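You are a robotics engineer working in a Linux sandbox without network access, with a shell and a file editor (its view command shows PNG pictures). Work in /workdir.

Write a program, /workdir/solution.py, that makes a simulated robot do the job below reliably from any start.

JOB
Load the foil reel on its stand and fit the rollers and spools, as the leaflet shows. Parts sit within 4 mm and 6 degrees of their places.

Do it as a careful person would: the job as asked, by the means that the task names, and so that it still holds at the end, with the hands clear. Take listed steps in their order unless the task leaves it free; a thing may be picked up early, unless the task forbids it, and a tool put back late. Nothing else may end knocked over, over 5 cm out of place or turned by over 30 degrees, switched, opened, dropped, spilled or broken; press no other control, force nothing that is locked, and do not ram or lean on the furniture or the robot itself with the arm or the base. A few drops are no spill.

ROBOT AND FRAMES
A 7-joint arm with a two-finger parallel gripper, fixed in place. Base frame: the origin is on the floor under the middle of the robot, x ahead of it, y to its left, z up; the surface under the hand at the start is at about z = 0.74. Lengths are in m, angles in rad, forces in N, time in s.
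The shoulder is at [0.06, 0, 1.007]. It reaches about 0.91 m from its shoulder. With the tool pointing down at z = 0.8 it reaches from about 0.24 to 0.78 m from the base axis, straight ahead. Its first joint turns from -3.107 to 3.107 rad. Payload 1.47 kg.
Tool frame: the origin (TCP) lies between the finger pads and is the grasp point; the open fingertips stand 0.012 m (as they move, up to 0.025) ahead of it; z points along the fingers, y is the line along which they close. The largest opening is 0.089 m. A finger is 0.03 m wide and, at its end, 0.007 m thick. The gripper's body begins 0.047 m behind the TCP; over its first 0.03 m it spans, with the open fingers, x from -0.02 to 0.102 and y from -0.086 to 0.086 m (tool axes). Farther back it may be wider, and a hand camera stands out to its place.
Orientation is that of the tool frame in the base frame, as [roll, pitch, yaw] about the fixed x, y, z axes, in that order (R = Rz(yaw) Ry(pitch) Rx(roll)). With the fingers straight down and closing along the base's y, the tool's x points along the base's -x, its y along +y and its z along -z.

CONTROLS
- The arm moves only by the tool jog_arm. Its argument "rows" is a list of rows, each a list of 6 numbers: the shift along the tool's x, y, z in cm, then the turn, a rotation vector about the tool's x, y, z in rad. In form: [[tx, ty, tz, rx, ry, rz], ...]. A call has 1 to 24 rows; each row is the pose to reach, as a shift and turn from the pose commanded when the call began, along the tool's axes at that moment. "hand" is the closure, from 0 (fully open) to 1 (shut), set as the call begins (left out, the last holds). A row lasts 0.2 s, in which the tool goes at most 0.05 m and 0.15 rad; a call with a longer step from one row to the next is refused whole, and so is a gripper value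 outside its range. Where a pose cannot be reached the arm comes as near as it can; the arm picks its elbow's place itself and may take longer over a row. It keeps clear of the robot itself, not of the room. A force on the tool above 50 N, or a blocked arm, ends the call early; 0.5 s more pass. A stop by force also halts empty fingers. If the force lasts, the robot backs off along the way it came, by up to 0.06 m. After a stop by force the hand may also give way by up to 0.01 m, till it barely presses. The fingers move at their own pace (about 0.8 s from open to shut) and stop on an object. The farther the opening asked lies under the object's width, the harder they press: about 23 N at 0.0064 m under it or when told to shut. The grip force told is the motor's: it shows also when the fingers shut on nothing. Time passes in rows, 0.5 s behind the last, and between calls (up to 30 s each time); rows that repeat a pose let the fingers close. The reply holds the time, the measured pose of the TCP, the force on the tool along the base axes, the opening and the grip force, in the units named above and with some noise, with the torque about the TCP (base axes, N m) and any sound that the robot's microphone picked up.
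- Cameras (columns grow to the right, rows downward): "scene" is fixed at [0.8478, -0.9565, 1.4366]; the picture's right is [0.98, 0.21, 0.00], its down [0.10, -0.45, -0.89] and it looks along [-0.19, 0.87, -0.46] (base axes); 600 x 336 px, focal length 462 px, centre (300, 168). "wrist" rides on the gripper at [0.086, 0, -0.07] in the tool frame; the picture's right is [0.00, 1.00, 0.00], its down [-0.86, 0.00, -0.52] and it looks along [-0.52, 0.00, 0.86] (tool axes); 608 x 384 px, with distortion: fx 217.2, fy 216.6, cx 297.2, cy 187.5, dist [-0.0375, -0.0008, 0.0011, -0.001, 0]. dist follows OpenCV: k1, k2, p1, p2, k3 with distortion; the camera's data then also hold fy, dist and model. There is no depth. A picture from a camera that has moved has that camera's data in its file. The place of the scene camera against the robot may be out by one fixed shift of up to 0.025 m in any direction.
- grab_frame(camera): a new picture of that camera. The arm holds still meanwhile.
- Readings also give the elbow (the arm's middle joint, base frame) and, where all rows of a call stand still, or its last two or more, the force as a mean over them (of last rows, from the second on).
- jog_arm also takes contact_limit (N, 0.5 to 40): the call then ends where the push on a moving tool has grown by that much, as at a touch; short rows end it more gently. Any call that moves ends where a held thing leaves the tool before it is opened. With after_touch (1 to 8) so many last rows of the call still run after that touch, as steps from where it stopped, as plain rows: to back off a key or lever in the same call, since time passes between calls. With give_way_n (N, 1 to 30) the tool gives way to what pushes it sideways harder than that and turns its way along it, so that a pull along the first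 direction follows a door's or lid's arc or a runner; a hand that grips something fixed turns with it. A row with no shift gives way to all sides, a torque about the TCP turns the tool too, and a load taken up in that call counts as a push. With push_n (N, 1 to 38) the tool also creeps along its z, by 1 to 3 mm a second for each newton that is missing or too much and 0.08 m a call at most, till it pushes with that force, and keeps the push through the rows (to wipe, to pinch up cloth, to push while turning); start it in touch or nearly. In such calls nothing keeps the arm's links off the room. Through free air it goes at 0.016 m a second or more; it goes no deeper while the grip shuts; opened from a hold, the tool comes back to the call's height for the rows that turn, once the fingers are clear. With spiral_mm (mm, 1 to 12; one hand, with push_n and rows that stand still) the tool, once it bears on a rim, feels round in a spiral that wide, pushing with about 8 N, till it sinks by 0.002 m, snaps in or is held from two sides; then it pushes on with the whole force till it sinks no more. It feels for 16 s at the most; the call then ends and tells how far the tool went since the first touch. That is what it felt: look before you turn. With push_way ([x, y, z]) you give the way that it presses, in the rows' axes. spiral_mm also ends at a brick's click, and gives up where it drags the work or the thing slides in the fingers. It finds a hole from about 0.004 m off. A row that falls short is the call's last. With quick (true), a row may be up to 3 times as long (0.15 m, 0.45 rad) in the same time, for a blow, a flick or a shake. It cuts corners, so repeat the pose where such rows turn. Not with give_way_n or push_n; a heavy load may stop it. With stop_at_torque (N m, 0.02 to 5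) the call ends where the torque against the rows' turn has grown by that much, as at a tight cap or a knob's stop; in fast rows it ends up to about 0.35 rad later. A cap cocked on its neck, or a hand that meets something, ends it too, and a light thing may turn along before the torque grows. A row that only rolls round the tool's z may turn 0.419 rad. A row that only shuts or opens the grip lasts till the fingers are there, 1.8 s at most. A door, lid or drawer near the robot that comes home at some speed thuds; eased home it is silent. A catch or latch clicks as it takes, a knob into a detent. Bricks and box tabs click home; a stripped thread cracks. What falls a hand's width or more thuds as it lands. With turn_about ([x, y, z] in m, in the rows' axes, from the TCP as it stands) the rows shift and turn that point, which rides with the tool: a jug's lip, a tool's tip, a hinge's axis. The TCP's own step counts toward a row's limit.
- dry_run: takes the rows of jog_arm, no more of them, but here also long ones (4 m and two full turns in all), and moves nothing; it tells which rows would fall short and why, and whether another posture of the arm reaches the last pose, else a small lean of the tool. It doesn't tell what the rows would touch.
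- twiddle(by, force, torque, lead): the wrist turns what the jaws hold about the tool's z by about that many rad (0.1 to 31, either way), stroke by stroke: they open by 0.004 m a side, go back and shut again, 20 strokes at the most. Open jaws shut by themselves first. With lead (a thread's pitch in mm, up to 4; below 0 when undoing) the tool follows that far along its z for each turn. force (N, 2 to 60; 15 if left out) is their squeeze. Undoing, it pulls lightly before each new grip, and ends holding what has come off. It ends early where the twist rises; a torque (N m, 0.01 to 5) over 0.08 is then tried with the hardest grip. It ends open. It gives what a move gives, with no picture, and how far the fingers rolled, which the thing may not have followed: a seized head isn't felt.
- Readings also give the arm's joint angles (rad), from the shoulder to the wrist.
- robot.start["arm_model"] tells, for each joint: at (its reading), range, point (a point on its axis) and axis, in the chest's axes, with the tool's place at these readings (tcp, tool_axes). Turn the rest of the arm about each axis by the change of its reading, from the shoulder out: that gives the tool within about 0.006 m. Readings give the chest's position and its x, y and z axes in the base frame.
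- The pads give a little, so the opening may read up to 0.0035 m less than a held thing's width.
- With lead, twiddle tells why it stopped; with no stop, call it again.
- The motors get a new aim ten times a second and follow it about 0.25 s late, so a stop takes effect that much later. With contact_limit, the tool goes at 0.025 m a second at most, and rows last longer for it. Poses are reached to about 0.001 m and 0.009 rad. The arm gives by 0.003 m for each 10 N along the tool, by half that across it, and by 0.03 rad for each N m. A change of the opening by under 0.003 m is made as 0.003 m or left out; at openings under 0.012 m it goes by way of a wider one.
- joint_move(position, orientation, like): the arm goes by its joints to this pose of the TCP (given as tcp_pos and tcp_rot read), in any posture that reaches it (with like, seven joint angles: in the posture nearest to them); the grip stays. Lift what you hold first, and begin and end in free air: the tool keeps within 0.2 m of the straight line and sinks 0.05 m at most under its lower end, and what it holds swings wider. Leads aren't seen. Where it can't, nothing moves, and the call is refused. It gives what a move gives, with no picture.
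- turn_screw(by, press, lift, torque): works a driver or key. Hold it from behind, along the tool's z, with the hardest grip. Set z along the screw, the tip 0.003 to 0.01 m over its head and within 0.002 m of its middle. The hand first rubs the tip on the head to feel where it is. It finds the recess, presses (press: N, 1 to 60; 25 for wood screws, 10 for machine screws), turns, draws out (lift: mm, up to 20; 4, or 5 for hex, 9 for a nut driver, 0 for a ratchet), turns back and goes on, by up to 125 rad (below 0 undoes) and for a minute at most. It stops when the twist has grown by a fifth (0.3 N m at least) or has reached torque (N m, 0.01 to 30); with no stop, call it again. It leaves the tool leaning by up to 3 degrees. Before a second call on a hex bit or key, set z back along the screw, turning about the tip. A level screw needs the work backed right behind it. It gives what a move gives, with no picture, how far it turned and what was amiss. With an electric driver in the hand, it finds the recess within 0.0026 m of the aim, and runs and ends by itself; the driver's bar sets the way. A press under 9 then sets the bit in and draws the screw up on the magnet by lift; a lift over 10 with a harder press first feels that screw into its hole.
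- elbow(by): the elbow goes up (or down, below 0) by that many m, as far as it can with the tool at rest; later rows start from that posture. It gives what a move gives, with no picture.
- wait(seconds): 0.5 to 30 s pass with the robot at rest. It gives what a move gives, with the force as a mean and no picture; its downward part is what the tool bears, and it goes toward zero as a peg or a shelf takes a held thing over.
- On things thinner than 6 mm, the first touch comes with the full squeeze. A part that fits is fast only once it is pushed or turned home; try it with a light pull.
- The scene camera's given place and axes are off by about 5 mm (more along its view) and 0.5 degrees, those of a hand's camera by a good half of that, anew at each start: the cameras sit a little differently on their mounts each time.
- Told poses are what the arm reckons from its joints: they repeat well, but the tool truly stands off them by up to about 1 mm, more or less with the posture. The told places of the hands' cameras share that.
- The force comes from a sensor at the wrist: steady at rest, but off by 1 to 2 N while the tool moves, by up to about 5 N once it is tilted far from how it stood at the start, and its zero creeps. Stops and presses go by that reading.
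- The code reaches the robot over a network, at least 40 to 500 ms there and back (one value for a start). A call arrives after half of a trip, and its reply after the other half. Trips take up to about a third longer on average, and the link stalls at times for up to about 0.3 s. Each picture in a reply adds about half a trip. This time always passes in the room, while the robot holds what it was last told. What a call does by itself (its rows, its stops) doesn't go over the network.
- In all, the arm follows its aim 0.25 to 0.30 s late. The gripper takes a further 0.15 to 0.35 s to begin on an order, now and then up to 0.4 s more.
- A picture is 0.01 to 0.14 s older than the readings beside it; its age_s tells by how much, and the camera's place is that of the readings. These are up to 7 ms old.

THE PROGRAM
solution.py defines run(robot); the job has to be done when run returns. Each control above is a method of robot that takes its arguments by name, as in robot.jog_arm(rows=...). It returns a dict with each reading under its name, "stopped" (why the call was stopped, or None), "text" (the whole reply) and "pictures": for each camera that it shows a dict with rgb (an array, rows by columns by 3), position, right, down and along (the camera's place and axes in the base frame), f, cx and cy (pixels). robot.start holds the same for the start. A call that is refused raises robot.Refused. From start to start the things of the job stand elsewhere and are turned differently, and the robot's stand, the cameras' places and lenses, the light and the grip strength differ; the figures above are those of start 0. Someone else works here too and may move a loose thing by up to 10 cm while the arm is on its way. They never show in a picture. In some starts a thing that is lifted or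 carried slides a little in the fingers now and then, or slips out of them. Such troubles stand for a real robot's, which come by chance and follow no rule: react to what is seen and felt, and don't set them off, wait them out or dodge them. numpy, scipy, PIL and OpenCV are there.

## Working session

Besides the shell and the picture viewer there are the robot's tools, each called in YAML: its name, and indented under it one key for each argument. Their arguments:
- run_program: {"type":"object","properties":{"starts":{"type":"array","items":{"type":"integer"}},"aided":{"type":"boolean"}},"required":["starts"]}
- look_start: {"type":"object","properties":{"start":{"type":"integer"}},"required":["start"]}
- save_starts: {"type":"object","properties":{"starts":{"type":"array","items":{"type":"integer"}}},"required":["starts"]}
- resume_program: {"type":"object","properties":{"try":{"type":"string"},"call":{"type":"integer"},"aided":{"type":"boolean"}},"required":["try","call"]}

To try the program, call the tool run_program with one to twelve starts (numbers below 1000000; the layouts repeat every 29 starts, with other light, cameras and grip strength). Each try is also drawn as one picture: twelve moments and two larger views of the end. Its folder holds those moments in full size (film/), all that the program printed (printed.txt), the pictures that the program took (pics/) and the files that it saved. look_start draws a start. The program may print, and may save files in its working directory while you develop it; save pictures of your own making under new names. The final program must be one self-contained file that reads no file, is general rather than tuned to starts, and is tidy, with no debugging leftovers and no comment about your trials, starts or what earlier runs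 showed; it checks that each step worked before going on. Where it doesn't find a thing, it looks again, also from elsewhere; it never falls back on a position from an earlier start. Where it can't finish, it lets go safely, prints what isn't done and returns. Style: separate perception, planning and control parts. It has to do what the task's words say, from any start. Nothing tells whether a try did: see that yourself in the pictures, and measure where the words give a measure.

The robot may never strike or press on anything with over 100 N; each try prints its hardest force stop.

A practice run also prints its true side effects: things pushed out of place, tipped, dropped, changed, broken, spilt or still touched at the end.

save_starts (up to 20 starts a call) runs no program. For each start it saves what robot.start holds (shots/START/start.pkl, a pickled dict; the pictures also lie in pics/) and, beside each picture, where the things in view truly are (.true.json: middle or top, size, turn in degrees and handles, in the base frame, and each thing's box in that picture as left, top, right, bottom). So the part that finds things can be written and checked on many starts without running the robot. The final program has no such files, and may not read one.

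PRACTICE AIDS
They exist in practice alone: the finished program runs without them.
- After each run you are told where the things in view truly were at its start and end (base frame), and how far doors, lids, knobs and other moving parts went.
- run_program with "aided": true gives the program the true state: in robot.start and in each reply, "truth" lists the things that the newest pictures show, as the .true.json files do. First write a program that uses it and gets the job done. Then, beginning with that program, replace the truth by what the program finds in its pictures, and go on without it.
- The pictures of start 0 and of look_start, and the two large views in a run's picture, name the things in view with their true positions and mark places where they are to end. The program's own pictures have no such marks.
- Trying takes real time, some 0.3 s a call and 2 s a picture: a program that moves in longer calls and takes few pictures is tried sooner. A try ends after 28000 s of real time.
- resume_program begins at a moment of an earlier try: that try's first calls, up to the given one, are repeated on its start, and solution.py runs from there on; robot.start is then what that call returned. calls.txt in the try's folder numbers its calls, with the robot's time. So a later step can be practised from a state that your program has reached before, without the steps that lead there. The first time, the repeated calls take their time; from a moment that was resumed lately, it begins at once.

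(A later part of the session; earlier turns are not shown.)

```bash
cd /workdir; cat src/b_models.py
```

```text
# =============================================================================
# Models of the stand, the parts and the hand
# =============================================================================

TABLE_Z, PLATE_Z = -12.0, 12.0
BOARD_LEVEL = 740 - TABLE_Z  # the board's rough height over the floor
SEARCH_MIDDLE, SEARCH_HALF = np.array([20.0, 10.0]), np.array([580.0, 240.0])
BOARD_HALF = np.array([440.0, 175.0])
SHAFT_Y, SHAFT_Z, SHAFT_ROOT, SHAFT_TIP = 80.3, 95.0, -115.3, 80.4
PIN_HOLE = np.array([64.5, SHAFT_Y, SHAFT_Z + 6.8])
FEED_X, FEED_HALF = -31.5, 58.6
FORK_Y, FORK_Z = (-9.8, -54.9), 35.6
POST_Y, POST_TOP = -95.0, 46.0


def on_shaft(x, facing=1):
    return frame([x, SHAFT_Y, SHAFT_Z], facing * X, Z)


def stand_solids():
    plate = Prism([(-123, -111.7), (83, -111.7), (94.6, -100.2), (94.6, 120.6), (83, 132.1),
                   (-123, 132.1), (-134.6, 120.6), (-134.6, -100.2)], 0, PLATE_Z)
    flank = [(47.6, PLATE_Z), (31.9, 114.4), (15.1, 128.7)]
    upright = Prism([(SHAFT_Y + y, z) for y, z in flank] + [(SHAFT_Y - y, z) for y, z in flank[::-1]],
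                    -128.6, -115.8, ALONG_X)
    solids = [plate, upright, box(FEED_X - 35.1, FEED_X + 35.1, -105, -87, PLATE_Z, PLATE_Z),
              Lathe([(SHAFT_ROOT, 10), (58.7, 10)], at=on_shaft(0)),
              box(58.7, 70.3, SHAFT_Y - 6.8, SHAFT_Y + 6.8, SHAFT_Z - 6.8, SHAFT_Z + 6.8),
              Lathe([(0, 2.9)], at=shift(PIN_HOLE)),
              Lathe([(70.3, 10), (76.2, 10), (SHAFT_TIP, 5.8)], at=on_shaft(0))]
    tooth = [(4.4, FORK_Z), (11.9, FORK_Z), (11.9, 51.7), (7, 51.7), (4.4, 47.8)]
    for x in (FEED_X - FEED_HALF, FEED_X + FEED_HALF):
        solids.append(box(x - 2.8, x + 2.8, -71.8, 7, PLATE_Z, FORK_Z))
        solids.append(Lathe([(PLATE_Z, 3.9), (POST_TOP - 1.1, 3.9), (POST_TOP, 2.8)], at=shift(x, POST_Y, 0)))
        for fork, side in itertools.product(FORK_Y, (-1, 1)):
            solids.append(Prism([(fork + side * y, z) for y, z in tooth], x - 2.8, x + 2.8, ALONG_X))
    return solids


def holder_solids():
    """The pin's block and the spools' pegs on the board."""
    return [box(160.2, 180, -109.8, -90, 0, 25.8), Lathe([(0, 3)], at=shift(170.1, -99.9, 25.8)),
            Lathe([(0, 3.5), (12.8, 3.5)], at=shift(330.3, 60.3, 0)),
            Lathe([(0, 3.5), (12.8, 3.5)], at=shift(390.3, 60.3, 0))]


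def cradle_solids():
    """Rough outlines of the wooden chocks that the larger parts wait in."""
    return [box(-198, -174, -116, -88, 0, 14), box(-190, -182, -127, -77, 0, 8),
            box(-345, -315, -70, -39, 0, 4), box(-345, -315, -135, -104, 0, 4), box(246, 264, -120, -80, 0, 6),
            box(-241, -187, 48, 92, 0, 18), box(-232, -222, 30, 110, 0, 12),
            box(322, 376, -107, -63, 0, 18), box(357, 367, -125, -45, 0, 12), box(-393, -297, 22, 113, 0, 12)]


STAND, HOLDERS, CRADLES = stand_solids(), holder_solids(), cradle_solids()
BOARD = box(-BOARD_HALF[0], BOARD_HALF[0], -BOARD_HALF[1], BOARD_HALF[1], TABLE_Z, 0)
BOARD_RIM = box(-BOARD_HALF[0], BOARD_HALF[0], -BOARD_HALF[1], BOARD_HALF[1], -1.2, -1.2)
TABLE = box(-1500, 1500, -1200, 900, -200, TABLE_Z)
KEEP_OUT = [Prism([(180, TABLE_Z), (365, 265), (700, 265), (700, TABLE_Z)], -800, 700, ALONG_X),
            box(-1000, -470, -60, 700, TABLE_Z, 45)]  # the leaflet behind the board, the tray beside it


class Kind:
    """A sort of part: its shape, where it may be gripped, and how it comes to rest.

    sections are (from z, to z, radius) of the stretches that the pads may hold;
    rests are (tilt of the part's z from upright, height of its middle), those to set it down in first;
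    balance is the z of its centre of mass; tinted is the profile of its coloured portion, if that is not all of it;
    apparent is the profile that its edges show from some way off, if that is not the true one.
    """

    def __init__(self, name, profile, bore, sections, rests, reversible, balance=0.0, tinted=None, apparent=None):
        self.name, self.profile, self.apparent, self.bore = name, profile, apparent or profile, bore
        self.sections, self.rests, self.reversible, self.balance = sections, rests, reversible, balance
        self.body, self.tinted = Lathe(profile, bore), Lathe(tinted or profile, bore)
        self.radius = self.body.profile[:, 1].max()
        self.half_length = self.body.profile[-1, 0]
        self.cloud = self.body.surface(max(3.0, self.radius / 6))
        self.skin = self.tinted.surface(max(2.0, self.radius / 12))
        if reversible and tinted:
            self.skin = np.vstack([self.skin, self.skin * [1, 1, -1]])

    def solid(self, at):
        return Lathe(self.profile, self.bore, at)

    def image(self, at):
        return Lathe(self.apparent, self.bore, at)

    def attitudes(self):
        """Poses that point its axis every way, each with whether it rests like that on a flat top."""
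        resting = [tilt for tilt, _ in self.rests]
        most = 90 if self.reversible and self is not REEL else 180
        tilts = resting + [tilt for tilt in range(0, most + 1, 15) if min(abs(tilt - rest) for rest in resting) > 7]
        counts = [max(1, round((36 if tilt in resting else 24) * np.sin(rad(tilt)))) for tilt in tilts]
        return [(turn(2 * np.pi * k / count * Z) @ turn(rad(tilt) * Y), tilt in resting)
                for tilt, count in zip(tilts, counts) for k in range(count // 2 if tilt == most == 90 else count)]


def mirrored(half):
    return [(-z, r) for z, r in half[::-1]] + half


CORK = Kind("cork brake disc", mirrored([(3.1, 30), (4, 29.2)]), 10.3, [(-3.2, 3.2, 30)],
            [(90, 30), (0, 4)], True)
CONE = Kind("core cone", [(-36.5, 18), (-14.5, 18), (-14.5, 54), (-9.5, 54), (-9.5, 37.3), (25.6, 37.3), (36.5, 30.9)],
            11.4, [(-9.5, 25.6, 37.3), (-36.5, -14.5, 18)], [(180, 36.5), (0, 36.5), (116, 44.4), (31, 40.5), (90, 54)],
            False, 5.0)
REEL = Kind("foil reel", mirrored([(48, 60)]), 38, [], [(0, 48), (90, 60)], True, tinted=[(47.9, 60), (48, 60)])
COLLAR = Kind("brass collar", mirrored([(7.1, 19), (8, 18.2)]), 10.2, [(-7.2, 7.2, 19)], [(90, 19), (0, 8)], True)
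PIN_HEAD = [(-27, 7), (-24.6, 9), (-12.1, 9)]
PIN_SHANK = [(-9, 2, 3.9), (8, 18, 2.2), (17, 25, 2.2)]
PIN = Kind("lock pin", PIN_HEAD + [(-12.1, 3.9), (3.2, 3.9), (3.2, 2.2), (26.9, 2.2)], 0,
           [(-25, -12.5, 9)], [(90, 9), (99, 7), (0, 27)], False, -12.0, PIN_HEAD,
           PIN_HEAD + [(-12.1, 2.15), (3.2, 2.15), (3.2, 1.2), (26.9, 1.2)])  # the bright streak along its polished shank
ROLLER = Kind("guide roller", mirrored([(53.4, 11), (53.4, 4), (65.6, 4)]), 0, [(-53, 53, 11)], [(90, 11)], True)
SPOOL = Kind("edge spool", mirrored([(12.8, 9.7), (12.8, 12.9), (15, 12.9)]), 4.5, [(-15, 15, 12.9)],
             [(0, 15), (90, 12.9)], True)


class Part:
    """One part of the job: its seat, the straight run that leads there, and what is known of it.

    A part whose seat leaves the fingers little room is let go short of it, for the next one to press home.
    """

    def __init__(self, kind, seat, way, run, cradle=None, short=0.0):
        self.kind, self.seat, self.way, self.run, self.short = kind, seat, way, run, short
        self.goal = shift(-short * way) @ seat
        self.lead_in = [shift(-run * way)]  # the corners of the path to the goal, as moves away from it
        self.threaded = abs(way @ X) > 0.5
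        self.cradle = cradle  # where the board has a cradle for it: the first place to look
        self.pose = None      # as last seen; None while it is in the hand or not yet found
        self.lost_at = None   # where it went missing

    def solid(self):
        return self.kind.solid(self.pose)

    def lose(self, at):
        self.pose, self.lost_at = None, at[:3, 3] * [1, 1, 0]

    def errors(self, at):
        """How far a pose lies before the seat and beside the way to it, and by how many degrees it leans."""
        offset = self.seat[:3, 3] - at[:3, 3]
        lean = np.degrees(angle_between(at[:3, 2], self.seat[:3, 2]))
        return (offset @ self.way, np.linalg.norm(np.cross(offset, self.way)),
                min(lean, 180 - lean) if self.kind.reversible else lean)

    def home_from(self, at):
        """The least move that takes it from a pose near its run to its goal."""
        axis = self.goal[:3, 2] * np.sign(self.goal[:3, 2] @ at[:3, 2])
        return frame(self.goal[:3, 3], axis, at[:3, 0]) @ invert(at)

    @property
    def seated(self):
        if self.pose is None:
            return False
        before, beside, lean = self.errors(self.pose)
        return np.hypot(before, beside) < 3.2 + self.short and lean < 5.5 and (self.kind is not COLLAR or before < 1.4)

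    @property
    def cradled(self):
        return self.cradle is not None and np.linalg.norm((self.pose - self.cradle)[:3, 3]) < 5

    @property
    def engaged(self):
        """Whether it sits somewhere on its way to the seat."""
        before, beside, lean = self.errors(self.pose)
        return -5 < before < self.run - 10 and beside < 5 and lean < 10 and self.kind is not ROLLER


def job_parts():
    """The parts in the leaflet's order."""
    def threaded(kind, x, cradle, facing=1, short=0.0):
        run = SHAFT_TIP + 10 + kind.half_length - x - short
        return Part(kind, on_shaft(x, facing), -X, run, frame(cradle, facing * X, Z), short)

    parts = [threaded(CORK, -111.3, (-186.2, -101.8, 30), short=1.8), threaded(CONE, -70.8, (-215.5, 70.2, 54)),
             threaded(REEL, -32.3, (-344.6, 66.8, 60)), threaded(CONE, 6.2, (350.6, -85, 54), -1),
             threaded(COLLAR, 50.7, (255.1, -99.7, 19)), Part(PIN, frame(PIN_HOLE + 3.2 * Z, -Z, X), -Z, 33)]
    reel, mouth = parts[2], shift(parts[2].goal[:3, 3] - REEL.half_length * X)
    reel.run = 58  # its wide core takes the shaft at a slant, which spares the arm's reach
    reel.lead_in = [shift(reel.run * X), shift(186, -8, 0) @ mouth @ turn(-rad(18) * Z) @ invert(mouth)]
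    for fork, cradle in zip(FORK_Y, (-54.2, -119.3)):
        parts.append(Part(ROLLER, frame([FEED_X, fork, FORK_Z + 4], X, Z), -Z, 26, frame([-330.3, cradle, 11], X, Z)))
    for side in (-1, 1):
        parts.append(Part(SPOOL, shift(FEED_X + side * FEED_HALF, POST_Y, PLATE_Z + 15), -Z, 41))
    return parts


MAX_OPENING, PAD_HALF, PAD_LENGTH, LINK = 89.0, 15.0, 37.0, 55.0


def link_angle(opening):
    return np.arcsin((opening / 2 - 9) / LINK)


def tip_ahead(opening):
    """How far the fingertips stand ahead of the TCP."""
    return LINK * np.cos(link_angle(opening)) - 30


def hull_of_discs(centres, radius):
    angles = np.arange(8) * np.pi / 4
    ring = radius * np.column_stack([np.cos(angles), np.sin(angles)])
    return cv2.convexHull((np.array(centres)[:, None] + ring).reshape(-1, 2).astype(np.float32))[:, 0]


def finger_solids(opening):
    """The pad, its backing and the links of both fingers, in the tool frame."""
    tip = np.array([opening / 2, tip_ahead(opening)])
    swing = link_angle(opening) + rad(22)

    def finger(*corners):
        return tip + np.array(corners) * [1, -1]

    knuckle = [(35, -91), np.array([35, -91]) + 49.6 * np.array([np.sin(swing), np.cos(swing)]), finger((26, 61))[0]]
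    pieces = [(finger((0, 0), (7, 0), (7, 39), (0, 39)), PAD_HALF),
              (finger((7, 7), (14.5, 7), (14.5, 42), (7, 42)), 9),
              (finger((4, 40), (15, 39), (33, 56), (33, 66), (22, 69), (4, 52)), 13),
              (hull_of_discs([(20, -76), finger((11, 46))[0]], 6.5), 14), (hull_of_discs(knuckle, 7.5), 7)]
    return [Prism(polygon * [side, 1], -half, half, ALONG_X) for polygon, half in pieces for side in (-1, 1)]


ACROSS_Y = frame([0, 0, 0], -Y, X)  # turns a solid's xy plane into the xz plane
HOUSING = Prism([(-20, -47), (22, -47), (25, -77), (38, -150), (-38, -150), (-23, -77)], -52, 52, ACROSS_Y)
FITTINGS = [box(-57, -25, -22, 22, -122, -78),
            Prism([(30, -126), (30, -112), (74, -75), (97, -61), (112, -85), (89, -100)], -15, 15, ACROSS_Y)]


@functools.lru_cache(maxsize=None)
def _hand_cloud(opening):
    fingers = [solid.surface(3.5 if k < 4 else 6) for k, solid in enumerate(finger_solids(opening))]
    return np.vstack(fingers + [solid.surface(11) for solid in [HOUSING] + FITTINGS])


def hand_cloud(opening):
    """Points on the hand's surface, in the tool frame."""
    return _hand_cloud(int(round(opening)))
```

```bash
cd /workdir; cat src/d_planning.py
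```

```text
# =============================================================================
# Planning
# =============================================================================

class Kinematics:
    """The arm's joints, from the robot's own description; poses are in the base frame."""

    LOW = np.array([-2.9, -1.0, -0.1, 0.45, -2.9, -1.2, -2.93])
    HIGH = np.array([2.9, 1.9, 0.1, 3.06, 2.9, 2.85, 2.93])
    MOVING = [0, 1, 3, 4, 5, 6]  # the third joint stays at zero, which keeps the elbow up

    def __init__(self, start):
        model = start["arm_model"]
        chest = pose(np.array(start["chest axes"], float).T, 1000 * np.array(start["chest position"]))
        self.at = np.array(model["at"])
        self.points = apply(chest, 1000 * np.array(model["point"]))
        self.axes = unit(np.array(model["axis"]) @ chest[:3, :3].T)
        self.tool = tool_pose(start)
        self.shoulder = self.points[1]
        self.camera = invert(self.tool) @ View(start["pictures"]["wrist"]).told

    def forward(self, joints):
        """Tool poses, and a point on and the direction of each joint's axis, for rows of joint angles."""
        T = np.tile(np.eye(4), (len(joints), 1, 1))
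        points, axes = [], []
        for point, axis, angle in zip(self.points, self.axes, (joints - self.at).T):
            points.append(T[:, :3, :3] @ point + T[:, :3, 3])
            axes.append(T[:, :3, :3] @ axis)
            cross = np.cross(np.eye(3), axis)
            R = np.eye(3) + np.sin(angle)[:, None, None] * cross + (1 - np.cos(angle))[:, None, None] * (cross @ cross)
            T[:, :3, 3] += np.einsum("nij,nj->ni", T[:, :3, :3], point - R @ point)
            T[:, :3, :3] = T[:, :3, :3] @ R
        return T @ self.tool, np.stack(points, 1), np.stack(axes, 1)

    def track(self, goals, seeds, rounds=16):
        """The joint angles near the seeds that reach the goals, and what each posture costs."""
        joints = np.array(seeds, float)
        joints[:, 2] = 0
        reached = np.zeros(len(joints), bool)
        for _ in range(rounds):
            todo = np.flatnonzero(~reached)
            if not len(todo):
                break
            T, points, axes = self.forward(joints[todo])
            twist = Rotation.from_matrix(goals[todo, :3, :3] @ T[:, :3, :3].transpose(0, 2, 1)).as_rotvec()
            error = np.hstack([(goals[todo, :3, 3] - T[:, :3, 3]) / 300, twist])
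            J = np.concatenate([np.cross(axes, T[:, None, :3, 3] - points) / 300, axes], 2)[:, self.MOVING]
            step = (J @ np.linalg.solve(J.transpose(0, 2, 1) @ J + 2e-4 * np.eye(6), error[..., None]))[..., 0]
            step *= 0.6 / np.maximum(np.abs(step).max(1, keepdims=True), 0.6)
            joints[np.ix_(todo, self.MOVING)] += step
            joints[:, 3] = np.maximum(joints[:, 3], self.LOW[3] - 0.03)
            reached[todo] = np.abs(error).max(1) < 1e-3
        margins = np.minimum(joints - self.LOW, self.HIGH - joints)[:, self.MOVING]
        straightness = np.maximum(0.55 - np.abs(joints[:, 5]), 0)  # a straight wrist cannot turn every way
        cost = (6 * np.sum(np.maximum(0.35 - margins, 0) ** 2, 1) + 8 * straightness ** 2
                + 0.05 * joints[:, 4] ** 2 + 0.2 * (joints[:, 5] < 0))
        return joints, np.where(reached & (margins.min(1) > 0), cost, np.inf)

    def solve_with_wrist(self, goals, bend):
        wrist = goals[:, :3, 3] - 230 * goals[:, :3, 2] - self.shoulder
        heading = np.arctan2(wrist[:, 1], wrist[:, 0])
        outward = np.column_stack([np.cos(heading), np.sin(heading), 0 * heading])
        pointing = goals[:, :3, 2]
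        ahead, aside = np.sum(pointing * outward, 1), np.cross(outward, pointing)[:, 2]
        elbow = np.interp(np.linalg.norm(wrist, axis=1), [250, 450, 600, 700], [2.7, 2.0, 1.3, 0.8])
        dip = np.interp(elbow, [0.8, 2.7], [0.3, 1.2])
        seeds = np.column_stack([
            heading, dip + np.pi / 2 - elbow, 0 * heading, elbow,
            np.arctan2(bend * aside, bend * (-np.cos(dip) * pointing[:, 2] - np.sin(dip) * ahead)),
            bend * np.arccos(np.clip(np.cos(dip) * ahead - np.sin(dip) * pointing[:, 2], -0.9, 0.95)), 0 * heading])
        turned = self.forward(seeds)[0][:, :3, :3].transpose(0, 2, 1) @ goals[:, :3, :3]
        seeds[:, 6] = np.arctan2(turned[:, 1, 0] - turned[:, 0, 1], turned[:, 0, 0] + turned[:, 1, 1])
        joints, _ = self.track(goals, seeds)
        joints[:, [4, 6]] = (joints[:, [4, 6]] + np.pi) % (2 * np.pi) - np.pi
        return self.track(goals, joints, 1)

    def solve(self, goals):
        """An easy posture for each goal, and its cost (infinite where there is none)."""
        goals = np.array(goals)
        joints, cost = self.solve_with_wrist(goals, 1)
        poor = np.flatnonzero((cost > 0.5) & (joints[:, 5] < 1.3) & (joints[:, 3] > self.LOW[3]))
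        if len(poor):
            other, price = self.solve_with_wrist(goals[poor], -1)
            better = price < cost[poor]
            joints[poor[better]], cost[poor[better]] = other[better], price[better]
        return joints, cost

    def links(self, joints):
        """Centres and radii of balls that cover the wrist and the forearm."""
        T, points, axes = self.forward(joints)
        balls = [(T[:, :3, 3] - back * T[:, :3, 2], 50) for back in (175, 215, 255)]
        balls += [(points[:, 4] - back * axes[:, 4], 55) for back in (70, 150, 230, 310)]
        balls += [(points[:, 4], 72), (points[:, 3], 75)]
        return np.stack([centre for centre, _ in balls], 1), np.array([radius for _, radius in balls])


class Room:
    """How far the points of the work space are from the nearest of some solids, kept on a grid."""

    CORNER, STEP, SHAPE = np.array([-600.0, -270.0, -22.0]), 2.5, np.array([500, 264, 128])
    RANGE, GRAIN = 25.0, 0.2

    def __init__(self, solids, base=None):
        self.grid = np.full(self.SHAPE, self.RANGE / self.GRAIN, np.int8) if base is None else base.grid.copy()
        self.bulky = [solid for solid in solids if solid.reach > 18] + ([] if base is None else base.bulky)
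        self.slack = 0.0
        for solid in solids:
            low, high = (np.clip(np.ceil((corner - self.CORNER) / self.STEP), 0, self.SHAPE).astype(int)
                         for corner in (solid.corners.min(0) - self.RANGE, solid.corners.max(0) + self.RANGE))
            for x in range(low[0], high[0], 16):
                cells = np.s_[x:min(x + 16, high[0]), low[1]:high[1], low[2]:high[2]]
                distance = solid.distance(self.CORNER + self.STEP * np.moveaxis(np.mgrid[cells], 0, -1))
                self.grid[cells] = np.minimum(self.grid[cells], np.round(np.maximum(distance, -9) / self.GRAIN))

    def eased(self, slack):
        """The same room with every gap taken to be wider, for moves that may graze things."""
        room = copy.copy(self)
        room.slack = slack
        return room

    def gaps(self, cloud, poses):
        """The least distance of the cloud from the solids, at each of the poses."""
        poses = np.array(poses)
        turns = (poses[:, :3, :3] / self.STEP).astype(np.float32)
        cells = turns @ cloud.T.astype(np.float32) + ((poses[:, :3, 3] - self.CORNER) / self.STEP)[..., None].astype(np.float32)
        cells = np.clip(cells, 0, (self.SHAPE - 1).astype(np.float32)[:, None])
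        index = (cells + 0.5).astype(np.int32)
        distance = self.grid[index[:, 0], index[:, 1], index[:, 2]].astype(np.float32)
        least = distance.min(1, keepdims=True)
        close = (distance < least + 2 / self.GRAIN) & (np.abs(least * self.GRAIN - 4) < 6)
        distance[close] = ndimage.map_coordinates(self.grid, cells.transpose(1, 0, 2)[:, close], np.float32, order=1)
        return distance.min(1) * self.GRAIN + self.slack

    def ball_gap(self, centres, radii):
        return min((solid.distance(centres) - radii).min() for solid in self.bulky)


class Grasp:
    """A way to hold a part: its pose in the tool frame and the opening at which the pads touch it.

    top is the way in the tool frame that had best point up, for a part heavy enough to swing round between the pads.
    """

    def __init__(self, hold, width, cost=0.0, top=(0, 0, 0)):
        self.hold, self.width, self.cost, self.top = hold, width, cost, top


def on_pad(points, tip, margin):
    """The share of the points (tool x and z) that lie on the pad by at least the margin."""
    return np.mean((np.abs(points[:, 0]) < PAD_HALF - margin) & (points[:, 2] < tip - margin)
                   & (points[:, 2] > tip - PAD_LENGTH + margin))


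def round_grasps(kind, sections):
    """Grasps across a round stretch, with the tool leaning along the part's axis by various angles."""
    grasps = []
    for (low, high, radius), lean in itertools.product(sections, range(-180, 180, 15)):
        tip, turned = tip_ahead(2 * radius), turn(rad(lean) * Y)
        stretch = np.linspace(max(low, (low + high) / 2 - 18), min(high, (low + high) / 2 + 18), 13)
        for across, deep in itertools.product((-13, -11, -7, 0, 7, 11, 13), (1.5, 2.5, 4, 6.5, 10, 15, 21)):
            hold = shift(across, 0, tip - deep) @ turned @ shift(0, 0, -(low + high) / 2)
            line = apply(hold, stretch[:, None] * Z)
            shares = [on_pad(line, tip, margin) for margin in (0, 2, 4, 6)]
            if shares[0] < 0.65:
                continue
            ends = on_pad(line[[0, -1]], tip, 1) if kind is SPOOL else 1  # only its flanges touch the pads
            lever = abs(apply(hold, kind.balance * Z)[0])
            cost = 3 * (1 - np.mean(shares)) + 1.5 * (1 - ends) + 0.01 * lever + 0.3 * abs(np.sin(2 * rad(lean)))
            grasps.append(Grasp(hold, 2 * radius, cost + 0.005 * abs(deep - 12)))
    return grasps


def wall_grasps(kind):
    """Grasps of the reel by its wall, with one corner of a pad in the core and the tool askew so as to pass the shaft.

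    The pads are tilted till that corner bears on the core too, and so the reel cannot droop.
    """
    grasps = []
    for (skew, deep, cost), camera, inner in itertools.product(
            ((40, 19, 0.2), (45, 19, 0), (50, 18, 1)), (-1, 1), (-1, 1)):
        a = rad(skew)
        half_chord = deep / np.sin(2 * a)
        corner = deep * np.tan(a) - half_chord
        level = np.sqrt(kind.bore ** 2 - half_chord ** 2)
        tilt = np.arcsin((np.sqrt(kind.bore ** 2 - corner ** 2) - level) / deep)
        width = (kind.radius - level) * np.cos(tilt)
        pointing = np.array([np.sin(a) * camera, 0, -np.cos(a)])
        tip = np.array([camera * (corner + PAD_HALF * np.cos(a)), width / 2, PAD_HALF * np.sin(a) - deep])
        hold = invert(shift(0, level, kind.half_length) @ turn(tilt * X)
                      @ frame(tip - tip_ahead(width) * pointing, pointing, -camera * inner * np.cross(Y, pointing)))
        grasps.append(Grasp(hold, width, cost, hold[:3, 1]))
    return grasps


def end_grasps(kind):
    """Grasps by the end faces and, for a stubby part, from rim to rim across its diagonal."""
    slants = [(0, 0)]
    if kind is SPOOL:
        diagonal = np.arctan2(kind.radius, kind.half_length)
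        slants += itertools.product((diagonal - 0.25, diagonal, diagonal + 0.25), rad(np.arange(0, 360, 15)))
    grasps = []
    for slant, lean in slants:
        width = 2 * (kind.half_length * np.cos(slant) + kind.radius * np.sin(slant))
        for across, deep, side in itertools.product((-8, 0, 8), (4, 7, 11), (1,) if slant else (-1, 1)):
            hold = shift(across, 0, tip_ahead(min(width, MAX_OPENING)) - deep) @ turn(lean * Y) @ turn((slant - side * np.pi / 2) * X)
            grasps.append(Grasp(hold, width, 1 + 4 / deep + 1.5 * (slant > 0)))
    return [grasp for grasp in grasps if grasp.width < MAX_OPENING - 12]


@functools.lru_cache(maxsize=None)
def grasps_of(kind, for_seating=True):
    """The grasps of a kind in which no more of the hand than the pads comes near it, best first.

    Those that are not for seating it include some that are only good for moving it to a better place.
    """
    grasps = wall_grasps(kind) if kind is REEL else round_grasps(kind, kind.sections)
    if not for_seating:
        grasps += end_grasps(kind) + round_grasps(kind, PIN_SHANK if kind is PIN else [])
    gaps = [kind.solid(grasp.hold).distance(hand_cloud(grasp.width + 6)).min() for grasp in grasps]
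    for grasp, gap in zip(grasps, gaps):
        grasp.cost += 0.4 * max(2.5 - gap, 0)
    return sorted((grasp for grasp, gap in zip(grasps, gaps) if gap > 1.4), key=lambda grasp: grasp.cost)


class Move:
    """A tool pose with its posture; where a part is taken or left, also the opening to come with and the part's path."""

    def __init__(self, tool, joints, cost=0.0):
        self.tool, self.joints, self.cost = tool, joints, cost
        self.gape = self.carry = None


class Load:
    """What travels with the tool: points on it, how low it may swing, and the grasp if a part is held."""

    def __init__(self, cloud, floor, grasp=None):
        self.cloud, self.floor = cloud, floor
        self.top = np.array(grasp.top if grasp else (0, 0, 0), float)
        self.dread = 4.0 if grasp else 0.0  # the cost of each mm of height, from which a part might fall


class HoleHunt:
    """Where a hole may be, across the way into it, given the spots at which the part has met its rim."""

    def __init__(self, centre, way, sight):
        axes = frame([0, 0, 0], way, sight)[:3, :2]  # a view places a thing worst along its line of sight
        steps = np.array(list(itertools.product(np.arange(-4, 4.1, 0.25), np.arange(-2.5, 2.6, 0.25))))
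        self.spots = centre + steps @ axes.T
        self.odds = (1 + np.sum((steps / [1.3, 0.7]) ** 2, 1) / 3) ** -2.5

    def after_miss(self, spot):
        """The likeliest spot, now that this one has failed."""
        self.odds *= 1 - 0.92 * np.exp(-(np.linalg.norm(self.spots - spot, axis=1) / 0.85) ** 4)
        return self.spots[self.odds.argmax()]


class Planner:
    """Chooses grasps, postures and paths, in the board frame, from what the scene holds."""

    STAND_OFF, LIFT, FREE = 42.0, 25.0, 18.0
    BENT = 0.25  # the wrist's angle from which the tool's pose tells its joints apart
    EASY = 5.0  # the cost up to which a plan has room for the usual errors
    UP = [shift(LIFT * Z)]
    TAKING, LEAVING = (16, 11, 7, 4), (9, 6, 4)  # by how much the jaws may be wider than the part

    def __init__(self, kinematics, scene):
        self.kinematics, self.scene = kinematics, scene
        self.fixtures = Room([s for s in STAND + HOLDERS if s.reach > 3] + CRADLES + KEEP_OUT + [BOARD, TABLE])
        self.last_room = [], self.fixtures
        self.shunned = []  # tool poses at which a part could not be taken or left

    def shun(self, move):
        self.shunned.append(move.tool)

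    def room(self, without=None):
        """The fixtures with all the parts whose places are known, but one."""
        parts = [part for part in self.scene.parts if part.pose is not None and part is not without]
        state = [(part.kind, part.pose.tobytes()) for part in parts]
< truncated lines 281-396 >
..., patience = None, np.inf, 4
        for first in range(0, len(grasps), 30):
            batch = grasps[first:first + 30]
            patience -= best is not None
            if batch[0].cost > ceiling - 0.2 or patience == 0:
                break
            pairs = [(g, t) for g, t in zip(batch, self.options(batch, sources, room)) if t]
            leaves = self.options([g for g, _ in pairs], goals, room) if pairs else []
            hopes = [(g.cost + t[0][0] + s[0][0], g, t, s) for (g, t), s in zip(pairs, leaves) if s]
            for hope, grasp, takes, leaves in sorted(hopes, key=lambda entry: entry[0]):
                if hope > ceiling - 0.1:
                    break
                left = ceiling - grasp.cost
                take = self.cheapest(takes, left - leaves[0][0], grasp, part.kind, room, lift, self.TAKING)
                leave = take and self.cheapest(self.after(take, leaves), left - take.cost, grasp, part.kind, room, carry, self.LEAVING)
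                if leave:
                    best, ceiling = (grasp, take, leave), grasp.cost + take.cost + leave.cost
        return best

    def lift(self, part, room):
        """The short straight move that best frees the part from what it lies on or under."""
        if part.engaged:
            return [shift((part.errors(part.pose)[0] - part.run) * part.way)]
        ways = [Z] + [unit(way) for way in itertools.product((-1, 0, 1), (-1, 0, 1), (1, 0.15)) if any(way[:2])]
        cloud = apply(part.pose, part.kind.cloud)
        gaps = np.array([room.gaps(cloud, [shift(length * way) for length in np.linspace(0, self.LIFT, 6)]) for way in ways])
        merit = 3 * np.minimum(gaps - gaps[:, :1], 0).min(1) + np.minimum(gaps[:, -1], 5) + 5 * np.array(ways)[:, 2]
        return [shift(self.LIFT * ways[merit.argmax()])]

    def plan(self, part, source=None):
        """How to take the part from where it is straight to its seat; None if no grasp does both."""
        room = self.room(part)
        if source is not None:
            lift = self.UP
        else:
            source, lift = part.pose, [part.home_from(part.pose)] if part.engaged else self.lift(part, room)
        return self.transfer(part, grasps_of(part.kind), source, lift,
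                             self.both_ways(part.goal, part.kind.reversible), part.lead_in, room)

    def leaving(self, part, grasp, goals, carry, like=None):
        """How to leave a part, held as it is, at one of the goals, preferably with the tool much as in like."""
        room = self.room(part).eased(1.4)
        if like is not None:
            at = like.tool @ grasp.hold
            goal = max(goals, key=lambda goal: goal[:3, 2] @ at[:3, 2])
            move = self.near(like, frame(goal[:3, 3], goal[:3, 2], at[:3, 0]) @ invert(at))
            move.gape, move.carry = like.gape, carry
            if is_close(move.tool, like.tool, 2, 3) or np.isfinite(self.vet(move, grasp, part.kind, room, carry, self.LEAVING)):
                return move
        options = self.options([grasp], self.spins(goals), room)[0]
        return self.cheapest(options, np.inf, grasp, part.kind, room, carry, self.LEAVING)

    def free_spots(self, part, near):
        """A few spots on the board that have room for the part and are easy to reach, best first."""
        foot = apply(invert(self.scene.board), self.kinematics.shoulder)
        spots = np.array([(x, y, 0.0) for x in range(-380, 381, 20) for y in range(-120, 121, 20)])
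        others = [s for s in self.scene.solids(part) if s.reach > 3]
        clear = np.min([solid.distance(spots + 5 * Z) for solid in others], 0) - part.kind.body.reach
        merit = np.minimum(clear, 55) - 0.15 * np.abs(np.linalg.norm((spots - foot)[:, :2], axis=1) - 560)
        merit -= 0.02 * np.linalg.norm(spots - near, axis=1)
        chosen = []
        for k in np.argsort(-merit):
            if clear[k] > 8 and len(chosen) < 3 and all(np.linalg.norm(spots[k] - spot) > 70 for spot in chosen):
                chosen.append(spots[k])
        return chosen

    def over_free_spot(self, part, tool, joints):
        """A move that takes the tool, turned as it is, to well above a free spot."""
        spots = self.free_spots(part, tool[:3, 3]) or [tool[:3, 3]]
        return self.near(Move(tool, joints), shift(spots[0] + (2 * part.kind.body.reach + 40) * Z - tool[:3, 3]))

    def resting_places(self, part, near):
        """Lists of poses in which the part could be set down: its cradle if that is free, then lists at one free spot each."""
        places = [[shift(spot + height * Z) @ turn(yaw * Z) @ turn(rad(tilt) * Y)
                   for yaw in (rad(np.arange(0, 360, 45)) if tilt % 180 else [0])]
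                  for (tilt, height), spot in itertools.product(part.kind.rests[:2], self.free_spots(part, near))]
        if part.kind in (CONE, REEL, ROLLER):
            others = [other.solid() for other in self.scene.parts if other is not part and other.pose is not None]
            if all(solid.distance(apply(part.cradle, part.kind.cloud)).min() > 8 for solid in others):
                places.insert(0, [part.cradle])
        return places

    def relocation(self, part):
        """How to take the part and set it down where an easy straight plan exists; None if there is no such way."""
        kind, room = part.kind, self.room(part)
        lift, grasps = self.lift(part, room), grasps_of(kind, False)
        options = zip(grasps, self.options(grasps, self.spins(self.both_ways(part.pose, kind is REEL)), room))
        options = sorted(((grasp, takes) for grasp, takes in options if takes), key=lambda pair: pair[0].cost + pair[1][0][0])
        usable = (grasp for grasp, takes in options if self.cheapest(takes[:6], np.inf, grasp, kind, room, lift, self.TAKING))
        grasps = sorted(itertools.islice(usable, 90), key=lambda grasp: grasp.cost)
        plans = []
        for places in self.resting_places(part, part.pose[:3, 3]) if grasps else ():
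            places = [place for place in places if np.abs(apply(place, kind.cloud).mean(0) - part.pose[:3, 3]).max() > 15]
            for _ in range(4):
                goals = [goal for place in places for goal in self.both_ways(place, kind.reversible)]
                plan = goals and self.transfer(part, grasps, part.pose, lift, goals, self.UP, room)
                if not plan:
                    break
                at = plan[2].tool @ plan[0].hold
                onward = self.plan(part, at)
                if onward:
                    plans.append((sum(step.cost for step in plan + onward), plan))
                    if sum(step.cost for step in onward) < self.EASY:
                        return min(plans, key=lambda entry: entry[0])[1]
                places = [place for place in places if place[:3, 2] @ at[:3, 2] < 0.99
                          and (place[:3, 2] @ at[:3, 2] > -0.99 or not kind.reversible)]
        return min(plans, key=lambda entry: entry[0])[1] if plans else None

    # ----- looking and travelling

    def sights(self, part):
        """Sights (target, azimuth, dip, distance) of the whole part, slantwise to its axis, the most open ones first."""
        target, distance = part.pose[:3, 3], 130 + 1.5 * part.kind.body.reach
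        outward = unit(target - apply(invert(self.scene.board), self.kinematics.shoulder))
        points, hiders = apply(part.pose, part.kind.cloud[::3]), self.scene.solids(part) + [BOARD]

        def merit(way):
            hidden = np.any([solid.hides(target - distance * heading(*way), points) for solid in hiders], 0)
            return 0.15 * heading(*way) @ outward - 0.002 * way[1] - hidden.mean()

        axis = np.degrees(np.arctan2(part.pose[1, 2], part.pose[0, 2]))
        ways = [max((azimuth, 55), (azimuth, 75), key=merit) for azimuth in axis + np.arange(45, 360, 90)]
        return [(target, azimuth, dip, distance) for azimuth, dip in sorted(ways, key=merit, reverse=True)]

    def lookout(self, target, azimuth, dip, distance, joints, cloud):
        """A pose from which the hand's camera sees the target from about that far, looking about that way."""
        aim, room = frame(target, heading(azimuth, dip)), self.room()
        views = [(aim @ turn(rad(off) * np.array([np.cos(side), np.sin(side), 0])) @ turn(roll * Z)
                  @ shift(0, 0, -distance * far) @ turn(-rad(10) * X), 0.04 * off + 2 * (far - 1))
                 for off in (0, 15, 30) for side in rad(np.arange(0, 360 if off else 1, 60))
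                 for roll in rad(np.arange(0, 360, 20)) for far in (1, 1.2, 1.5)]
        tools = np.array([camera for camera, _ in views]) @ invert(self.kinematics.camera)
        postures, cost = self.kinematics.solve(self.in_base(tools))
        cost += [price for _, price in views] + 0.7 * (1 + tools[:, 2, 2]) + 0.1 * np.abs(postures - joints).max(1)
        for k in np.argsort(cost)[:np.isfinite(cost).sum()]:
            if room.gaps(cloud[::3], tools[[k]])[0] > self.FREE + 2 and self.arm_gap(room, postures[[k]]) > 25:
                return Move(tools[k], postures[k])
        return None

    def floors(self, held):
        """How low the hand may swing: clear of loose parts wherever they may be, else of the missing ones, else at all."""
        loose = [part for part in self.scene.parts if part is not held and not part.seated]
        missing = [part for part in loose if part.pose is None]
        return sorted({max([2 * part.kind.radius + 15 for part in parts], default=TABLE_Z)
                       for parts in ([] if held else loose, missing, [])}, reverse=True)

    def is_straight_run(self, tool, joints, goal, cloud):
        """Whether the tool may go straight from where it is to a goal close by."""
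        if is_close(tool, goal.tool, 6, 5):
            return True
        if not is_close(tool, goal.tool, 150, 25):
            return False
        poses = self.path(tool, [goal.tool @ invert(tool)])
        gaps = self.room().gaps(cloud, poses)
        return gaps.min() > min(gaps[0] - 0.5, gaps[-1] - 0.5, 3) and self.follow(poses, joints) is not None

    def exits(self, move, load, room):
        """Ways straight out into free air from a move, as (cost, the move at their end)."""
        gap = room.gaps(load.cloud, [move.tool])[0]
        headroom = apply(move.tool, load.cloud)[:, 2].min() - load.floor
        found = [(0, move)] if gap > self.FREE and headroom > 0 else []
        others = [unit(way) for way in itertools.product((-1, 0, 1), (-1, 0, 1), (0, 1)) if any(way[:2])]
        for rank, way in enumerate([Z, -move.tool[:3, 2]] + others):
            poses = [shift(length * way) @ move.tool for length in range(0, 211, 7)]
            gaps = room.gaps(load.cloud[::2], poses)
            joints, cost = self.kinematics.track(self.in_base(poses), np.tile(move.joints, (len(poses), 1)))
            jumps = np.abs(np.diff(joints, axis=0, prepend=joints[:1])).max(1)
            sound = np.cumprod((gaps > min(gap - 0.5, 6)) & np.isfinite(cost) & (jumps < 0.25))
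            found += [(7 * k + 15 * min(rank, 2), Move(poses[k], joints[k])) for k in (2, 4, 7, 11, 16, 22, 30)
                      if sound[k] and gaps[k] > self.FREE and headroom + 7 * k * way[2] > 0]
        return sorted(found, key=lambda entry: entry[0])

    @staticmethod
    def sweep(corners):
        """Closely spaced postures from each corner to the next."""
        return np.vstack([np.linspace(a, b, int(np.abs(b - a).max() / 0.025) + 2) for a, b in zip(corners, corners[1:])])

    def swing_is_free(self, corners, load, room):
        """Whether the arm may go by its joints through these postures."""
        joints = self.sweep(corners)
        tools = invert(self.scene.board) @ self.kinematics.forward(joints)[0]
        upright = tools[:, 2, :3] @ load.top
        return (tools[:, 2, 3].min() > TABLE_Z and tools[:, 2, 2].max() < 0.4 and upright.min() > upright[[0, -1]].min() - 0.25
                and (tools[:, 2, :3] @ load.cloud[::4].T + tools[:, 2, 3:]).min() > load.floor - 8
                and all(room.gaps(load.cloud[::4], tools[k::5]).min() > self.FREE - 4 for k in range(min(5, len(tools))))
                and self.arm_gap(room, joints[::2]) > 10)

    def route(self, start, goal, load, room):
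        """A way from start to goal: (end of the straight way out, postures to swing through, start of the way in)."""
        pairs = [(a + b + 0.5 * max(a, b), out, entry)
                 for (a, out), (b, entry) in itertools.product(self.exits(start, load, room), self.exits(goal, load, room))]
        if not pairs:
            return None
        pairs.sort(key=lambda pair: pair[0])
        chance, direct, bent = np.random.default_rng(0), min(len(pairs), 100), 3000
        pairs = pairs[:direct] + [pairs[int(len(pairs) * share ** 3)] for share in chance.random(bent)]
        outs, entries = (np.array([pair[k].joints for pair in pairs]) for k in (1, 2))
        spreads = np.r_[np.zeros(direct), np.maximum(0.7 * chance.random(bent) ** 1.5 - 0.03, 0)]
        bends = spreads[:, None] * (chance.normal(size=outs.shape) * [0.7, 1, 0, 1, 1, 1, 0.5] - [0, 0.3, 0, 0, 0, 0, 0])
        vias = outs + chance.uniform(0.25, 0.75, (len(outs), 1)) * (entries - outs) + bends
        probes = np.hstack([a + share * (b - a) for a, b in ((outs, vias), (entries, vias)) for share in (0.2, 0.5, 0.8)] + [vias])
        tools = (invert(self.scene.board) @ self.kinematics.forward(probes.reshape(-1, 7))[0]).reshape(len(vias), -1, 4, 4)
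        cost = [pair[0] for pair in pairs] + 30 * (spreads > 0) + 250 * np.linalg.norm(bends, axis=1)
        cost += load.dread * tools[..., 2, 3].max(1)
        sound = np.all((vias > self.kinematics.LOW + 0.05) & (vias < self.kinematics.HIGH - 0.05), 1)
        order = [k for k in np.argsort(cost) if not spreads[k] or (sound[k] and abs(vias[k, 5]) > self.BENT)]
        for batch in np.array_split(order, 20):
            gaps = room.gaps(load.cloud[::12], np.vstack(tools[batch])).reshape(len(batch), -1).min(1)
            for k in batch[gaps > self.FREE - 4]:
                corners = [outs[k], vias[k], entries[k]] if spreads[k] else [outs[k], entries[k]]
                if self.swing_is_free(corners, load, room):
                    return pairs[k][1], corners, pairs[k][2]
        return None

    def legs(self, corners, most):
        """A swing cut into runs of postures in which no joint turns by much more than most; none ends with a straight wrist."""
        runs = []
        for start, end in zip(corners, corners[1:]):
            postures = self.sweep([start, end])
            stops = np.union1d(np.flatnonzero(np.abs(postures[:, 5]) > self.BENT), [0, len(postures) - 1])
            count = int(np.max(np.abs(end - start) / most)) + 1
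            cuts = [stops[np.abs(stops - k).argmin()] for k in np.linspace(0, len(postures) - 1, count + 1)]
            runs += [postures[a:b + 1] for a, b in zip(cuts, cuts[1:]) if b > a]
        return runs
```

```bash
cd /workdir; sed -n 275,402p src/d_planning.py
```

```text
        self.shunned.append(move.tool)

    def room(self, without=None):
        """The fixtures with all the parts whose places are known, but one."""
        parts = [part for part in self.scene.parts if part.pose is not None and part is not without]
        state = [(part.kind, part.pose.tobytes()) for part in parts]
        if state != self.last_room[0]:
            self.last_room = state, Room([part.solid() for part in parts], self.fixtures)
        return self.last_room[1]

    def in_base(self, poses):
        return self.scene.board @ np.array(poses)

    def arm_gap(self, room, joints):
        centres, radii = self.kinematics.links(np.array(joints))
        from_column = np.linalg.norm((centres[:, :3] - self.kinematics.shoulder)[..., :2], axis=-1).min() - 150
        return min(room.ball_gap(apply(invert(self.scene.board), centres), radii), from_column)

    def follow(self, poses, joints):
        """The postures along the poses, starting from joints; None where the arm cannot follow."""
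        path, cost = self.kinematics.track(self.in_base(poses), np.tile(joints, (len(poses), 1)))
        return path if np.isfinite(cost).all() and np.abs(np.diff(path, axis=0)).max() < 0.3 else None

    def near(self, move, corner):
        """The move that lies off another by corner."""
        tool = corner @ move.tool
        return Move(tool, self.kinematics.track(self.in_base([tool]), [move.joints])[0][0])

    @staticmethod
    def path(tool, corners):
        """Tool poses along straight legs, through the corners given as moves away from tool."""
        poses = [tool]
        for corner in corners:
            start, end = poses[-1], corner @ tool
            count = int(np.linalg.norm((end - start)[:3, 3]) / 8) + 1
            poses += [between(start, end, (k + 1) / count) for k in range(count)]
        return poses

    # ----- taking and leaving parts

    @staticmethod
    def both_ways(at, reversible):
        return [at, at @ turn(np.pi * X)] if reversible else [at]

    @staticmethod
    def spins(poses):
        """The poses turned all round their z axes, one of each with its x axis as far up as it goes."""
        return np.array([at @ turn(roll * Z) for at in poses for roll in
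                         np.arctan2(at[2, 1], at[2, 0]) * (abs(at[2, 2]) < 0.95) + rad(np.arange(0, 360, 10))])

    @staticmethod
    def squeeze_cost(gap):
        return np.where(gap > 0.8, 0.05 * np.maximum(6 - gap, 0) ** 2, np.inf)

    def options(self, grasps, spins, room):
        """For each grasp, the tool poses on the spins that are free and in reach, cheapest first."""
        tools = spins[None] @ np.array([invert(grasp.hold) for grasp in grasps])[:, None]
        up = tools[..., 2, :]
        tops = np.array([[grasp.top] for grasp in grasps])
        heel = np.sum(tops * (tops - up[..., :3]), -1)
        cost = 0.5 * (1 + up[..., 2]) + 0.3 * np.abs(up[..., 1]) + np.maximum(-up[..., 0], 0) + 6 * heel
        cost[(up[..., 2] > 0.2) | (up[..., 3] - 47 * up[..., 2] - 40 * np.abs(up[..., 1]) < TABLE_Z)] = np.inf
        for tool in self.shunned:
            cost += 1.5 * (np.abs((tools - tool) * [1, 1, 1, 0.02]).max((-2, -1)) < 0.3)
        tight = np.zeros(cost.shape)
        for k, grasp in enumerate(grasps):
            hopeful = np.isfinite(cost[k])
            if hopeful.any():
                tight[k, hopeful] = self.squeeze_cost(room.gaps(hand_cloud(grasp.width + 4)[::3], tools[k, hopeful]))
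        hopeful = np.isfinite(cost + tight)
        joints = np.zeros(cost.shape + (7,))
        if hopeful.any():
            joints[hopeful], strain = self.kinematics.solve(self.in_base(tools[hopeful]))
            cost[hopeful] += strain
            cost += 3 * np.any(tops, -1) * (joints[..., 5] < 0)  # to flip the wrist would turn the part over
        return [[(cost[g, k] + tight[g, k], Move(tools[g, k], joints[g, k], cost[g, k]))
                 for k in np.argsort(cost[g] + tight[g]) if np.isfinite(cost[g, k] + tight[g, k])]
                for g in range(len(grasps))]

    def vet(self, move, grasp, kind, room, carry, spares):
        """What it costs in tight spots to come with open jaws to a part's pose and to carry it along carry."""
        back, carried = self.path(move.tool, [shift(-self.STAND_OFF * move.tool[:3, 2])]), self.path(move.tool, carry)
        least = room.gaps(hand_cloud(grasp.width), carried).min()
        solid = kind.solid(grasp.hold)
        best = np.inf
        for spare in spares if least > 0.8 else ():
            gape = min(grasp.width + spare, MAX_OPENING)
            own = min(solid.distance(hand_cloud(gape) - way * Z).min() for way in (0, 8, 16, 28)) + room.slack
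            cost = (self.squeeze_cost(min(least, room.gaps(hand_cloud(gape), back).min()))
                    + self.squeeze_cost(own + 6 - min(spares[0] / 2, 5)))
            if own > 1 and cost < best:
                best, move.gape, move.carry = float(cost), gape, carry
        if np.isfinite(best):
            paths = [self.follow(poses, move.joints) for poses in (back, carried)]
            if any(path is None for path in paths) or self.arm_gap(room, np.vstack(paths)) < 8:
                return np.inf
        return best

    def cheapest(self, options, ceiling, *terms):
        best = None
        for hope, move in options:
            if hope >= ceiling - 0.05:
                break
            move.cost += self.vet(move, *terms)
            if move.cost < ceiling:
                best, ceiling = move, move.cost
        return best

    @staticmethod
    def after(take, options):
        """The options with the cost of the swing from the take added."""
        swings = [0.06 * np.abs(move.joints - take.joints).max() + 0.4 * (move.joints[5] * take.joints[5] < 0) for _, move in options]
        return sorted(((hope + swing, Move(move.tool, move.joints, move.cost + swing))
                       for (hope, move), swing in zip(options, swings)), key=lambda option: option[0])

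    def transfer(self, part, grasps, source, lift, goals, carry, room):
        """The best of the grasps to take the part from source to one of the goals: (grasp, take, leave).

        lift and carry lead from the source and from the goal into free air.
        """
        sources, goals = self.spins(self.both_ways(source, part.kind is REEL)), self.spins(goals)
        best, ceiling, patience = None, np.inf, 4
        for first in range(0, len(grasps), 30):
            batch = grasps[first:first + 30]
            patience -= best is not None
            if batch[0].cost > ceiling - 0.2 or patience == 0:
                break
            pairs = [(g, t) for g, t in zip(batch, self.options(batch, sources, room)) if t]
```

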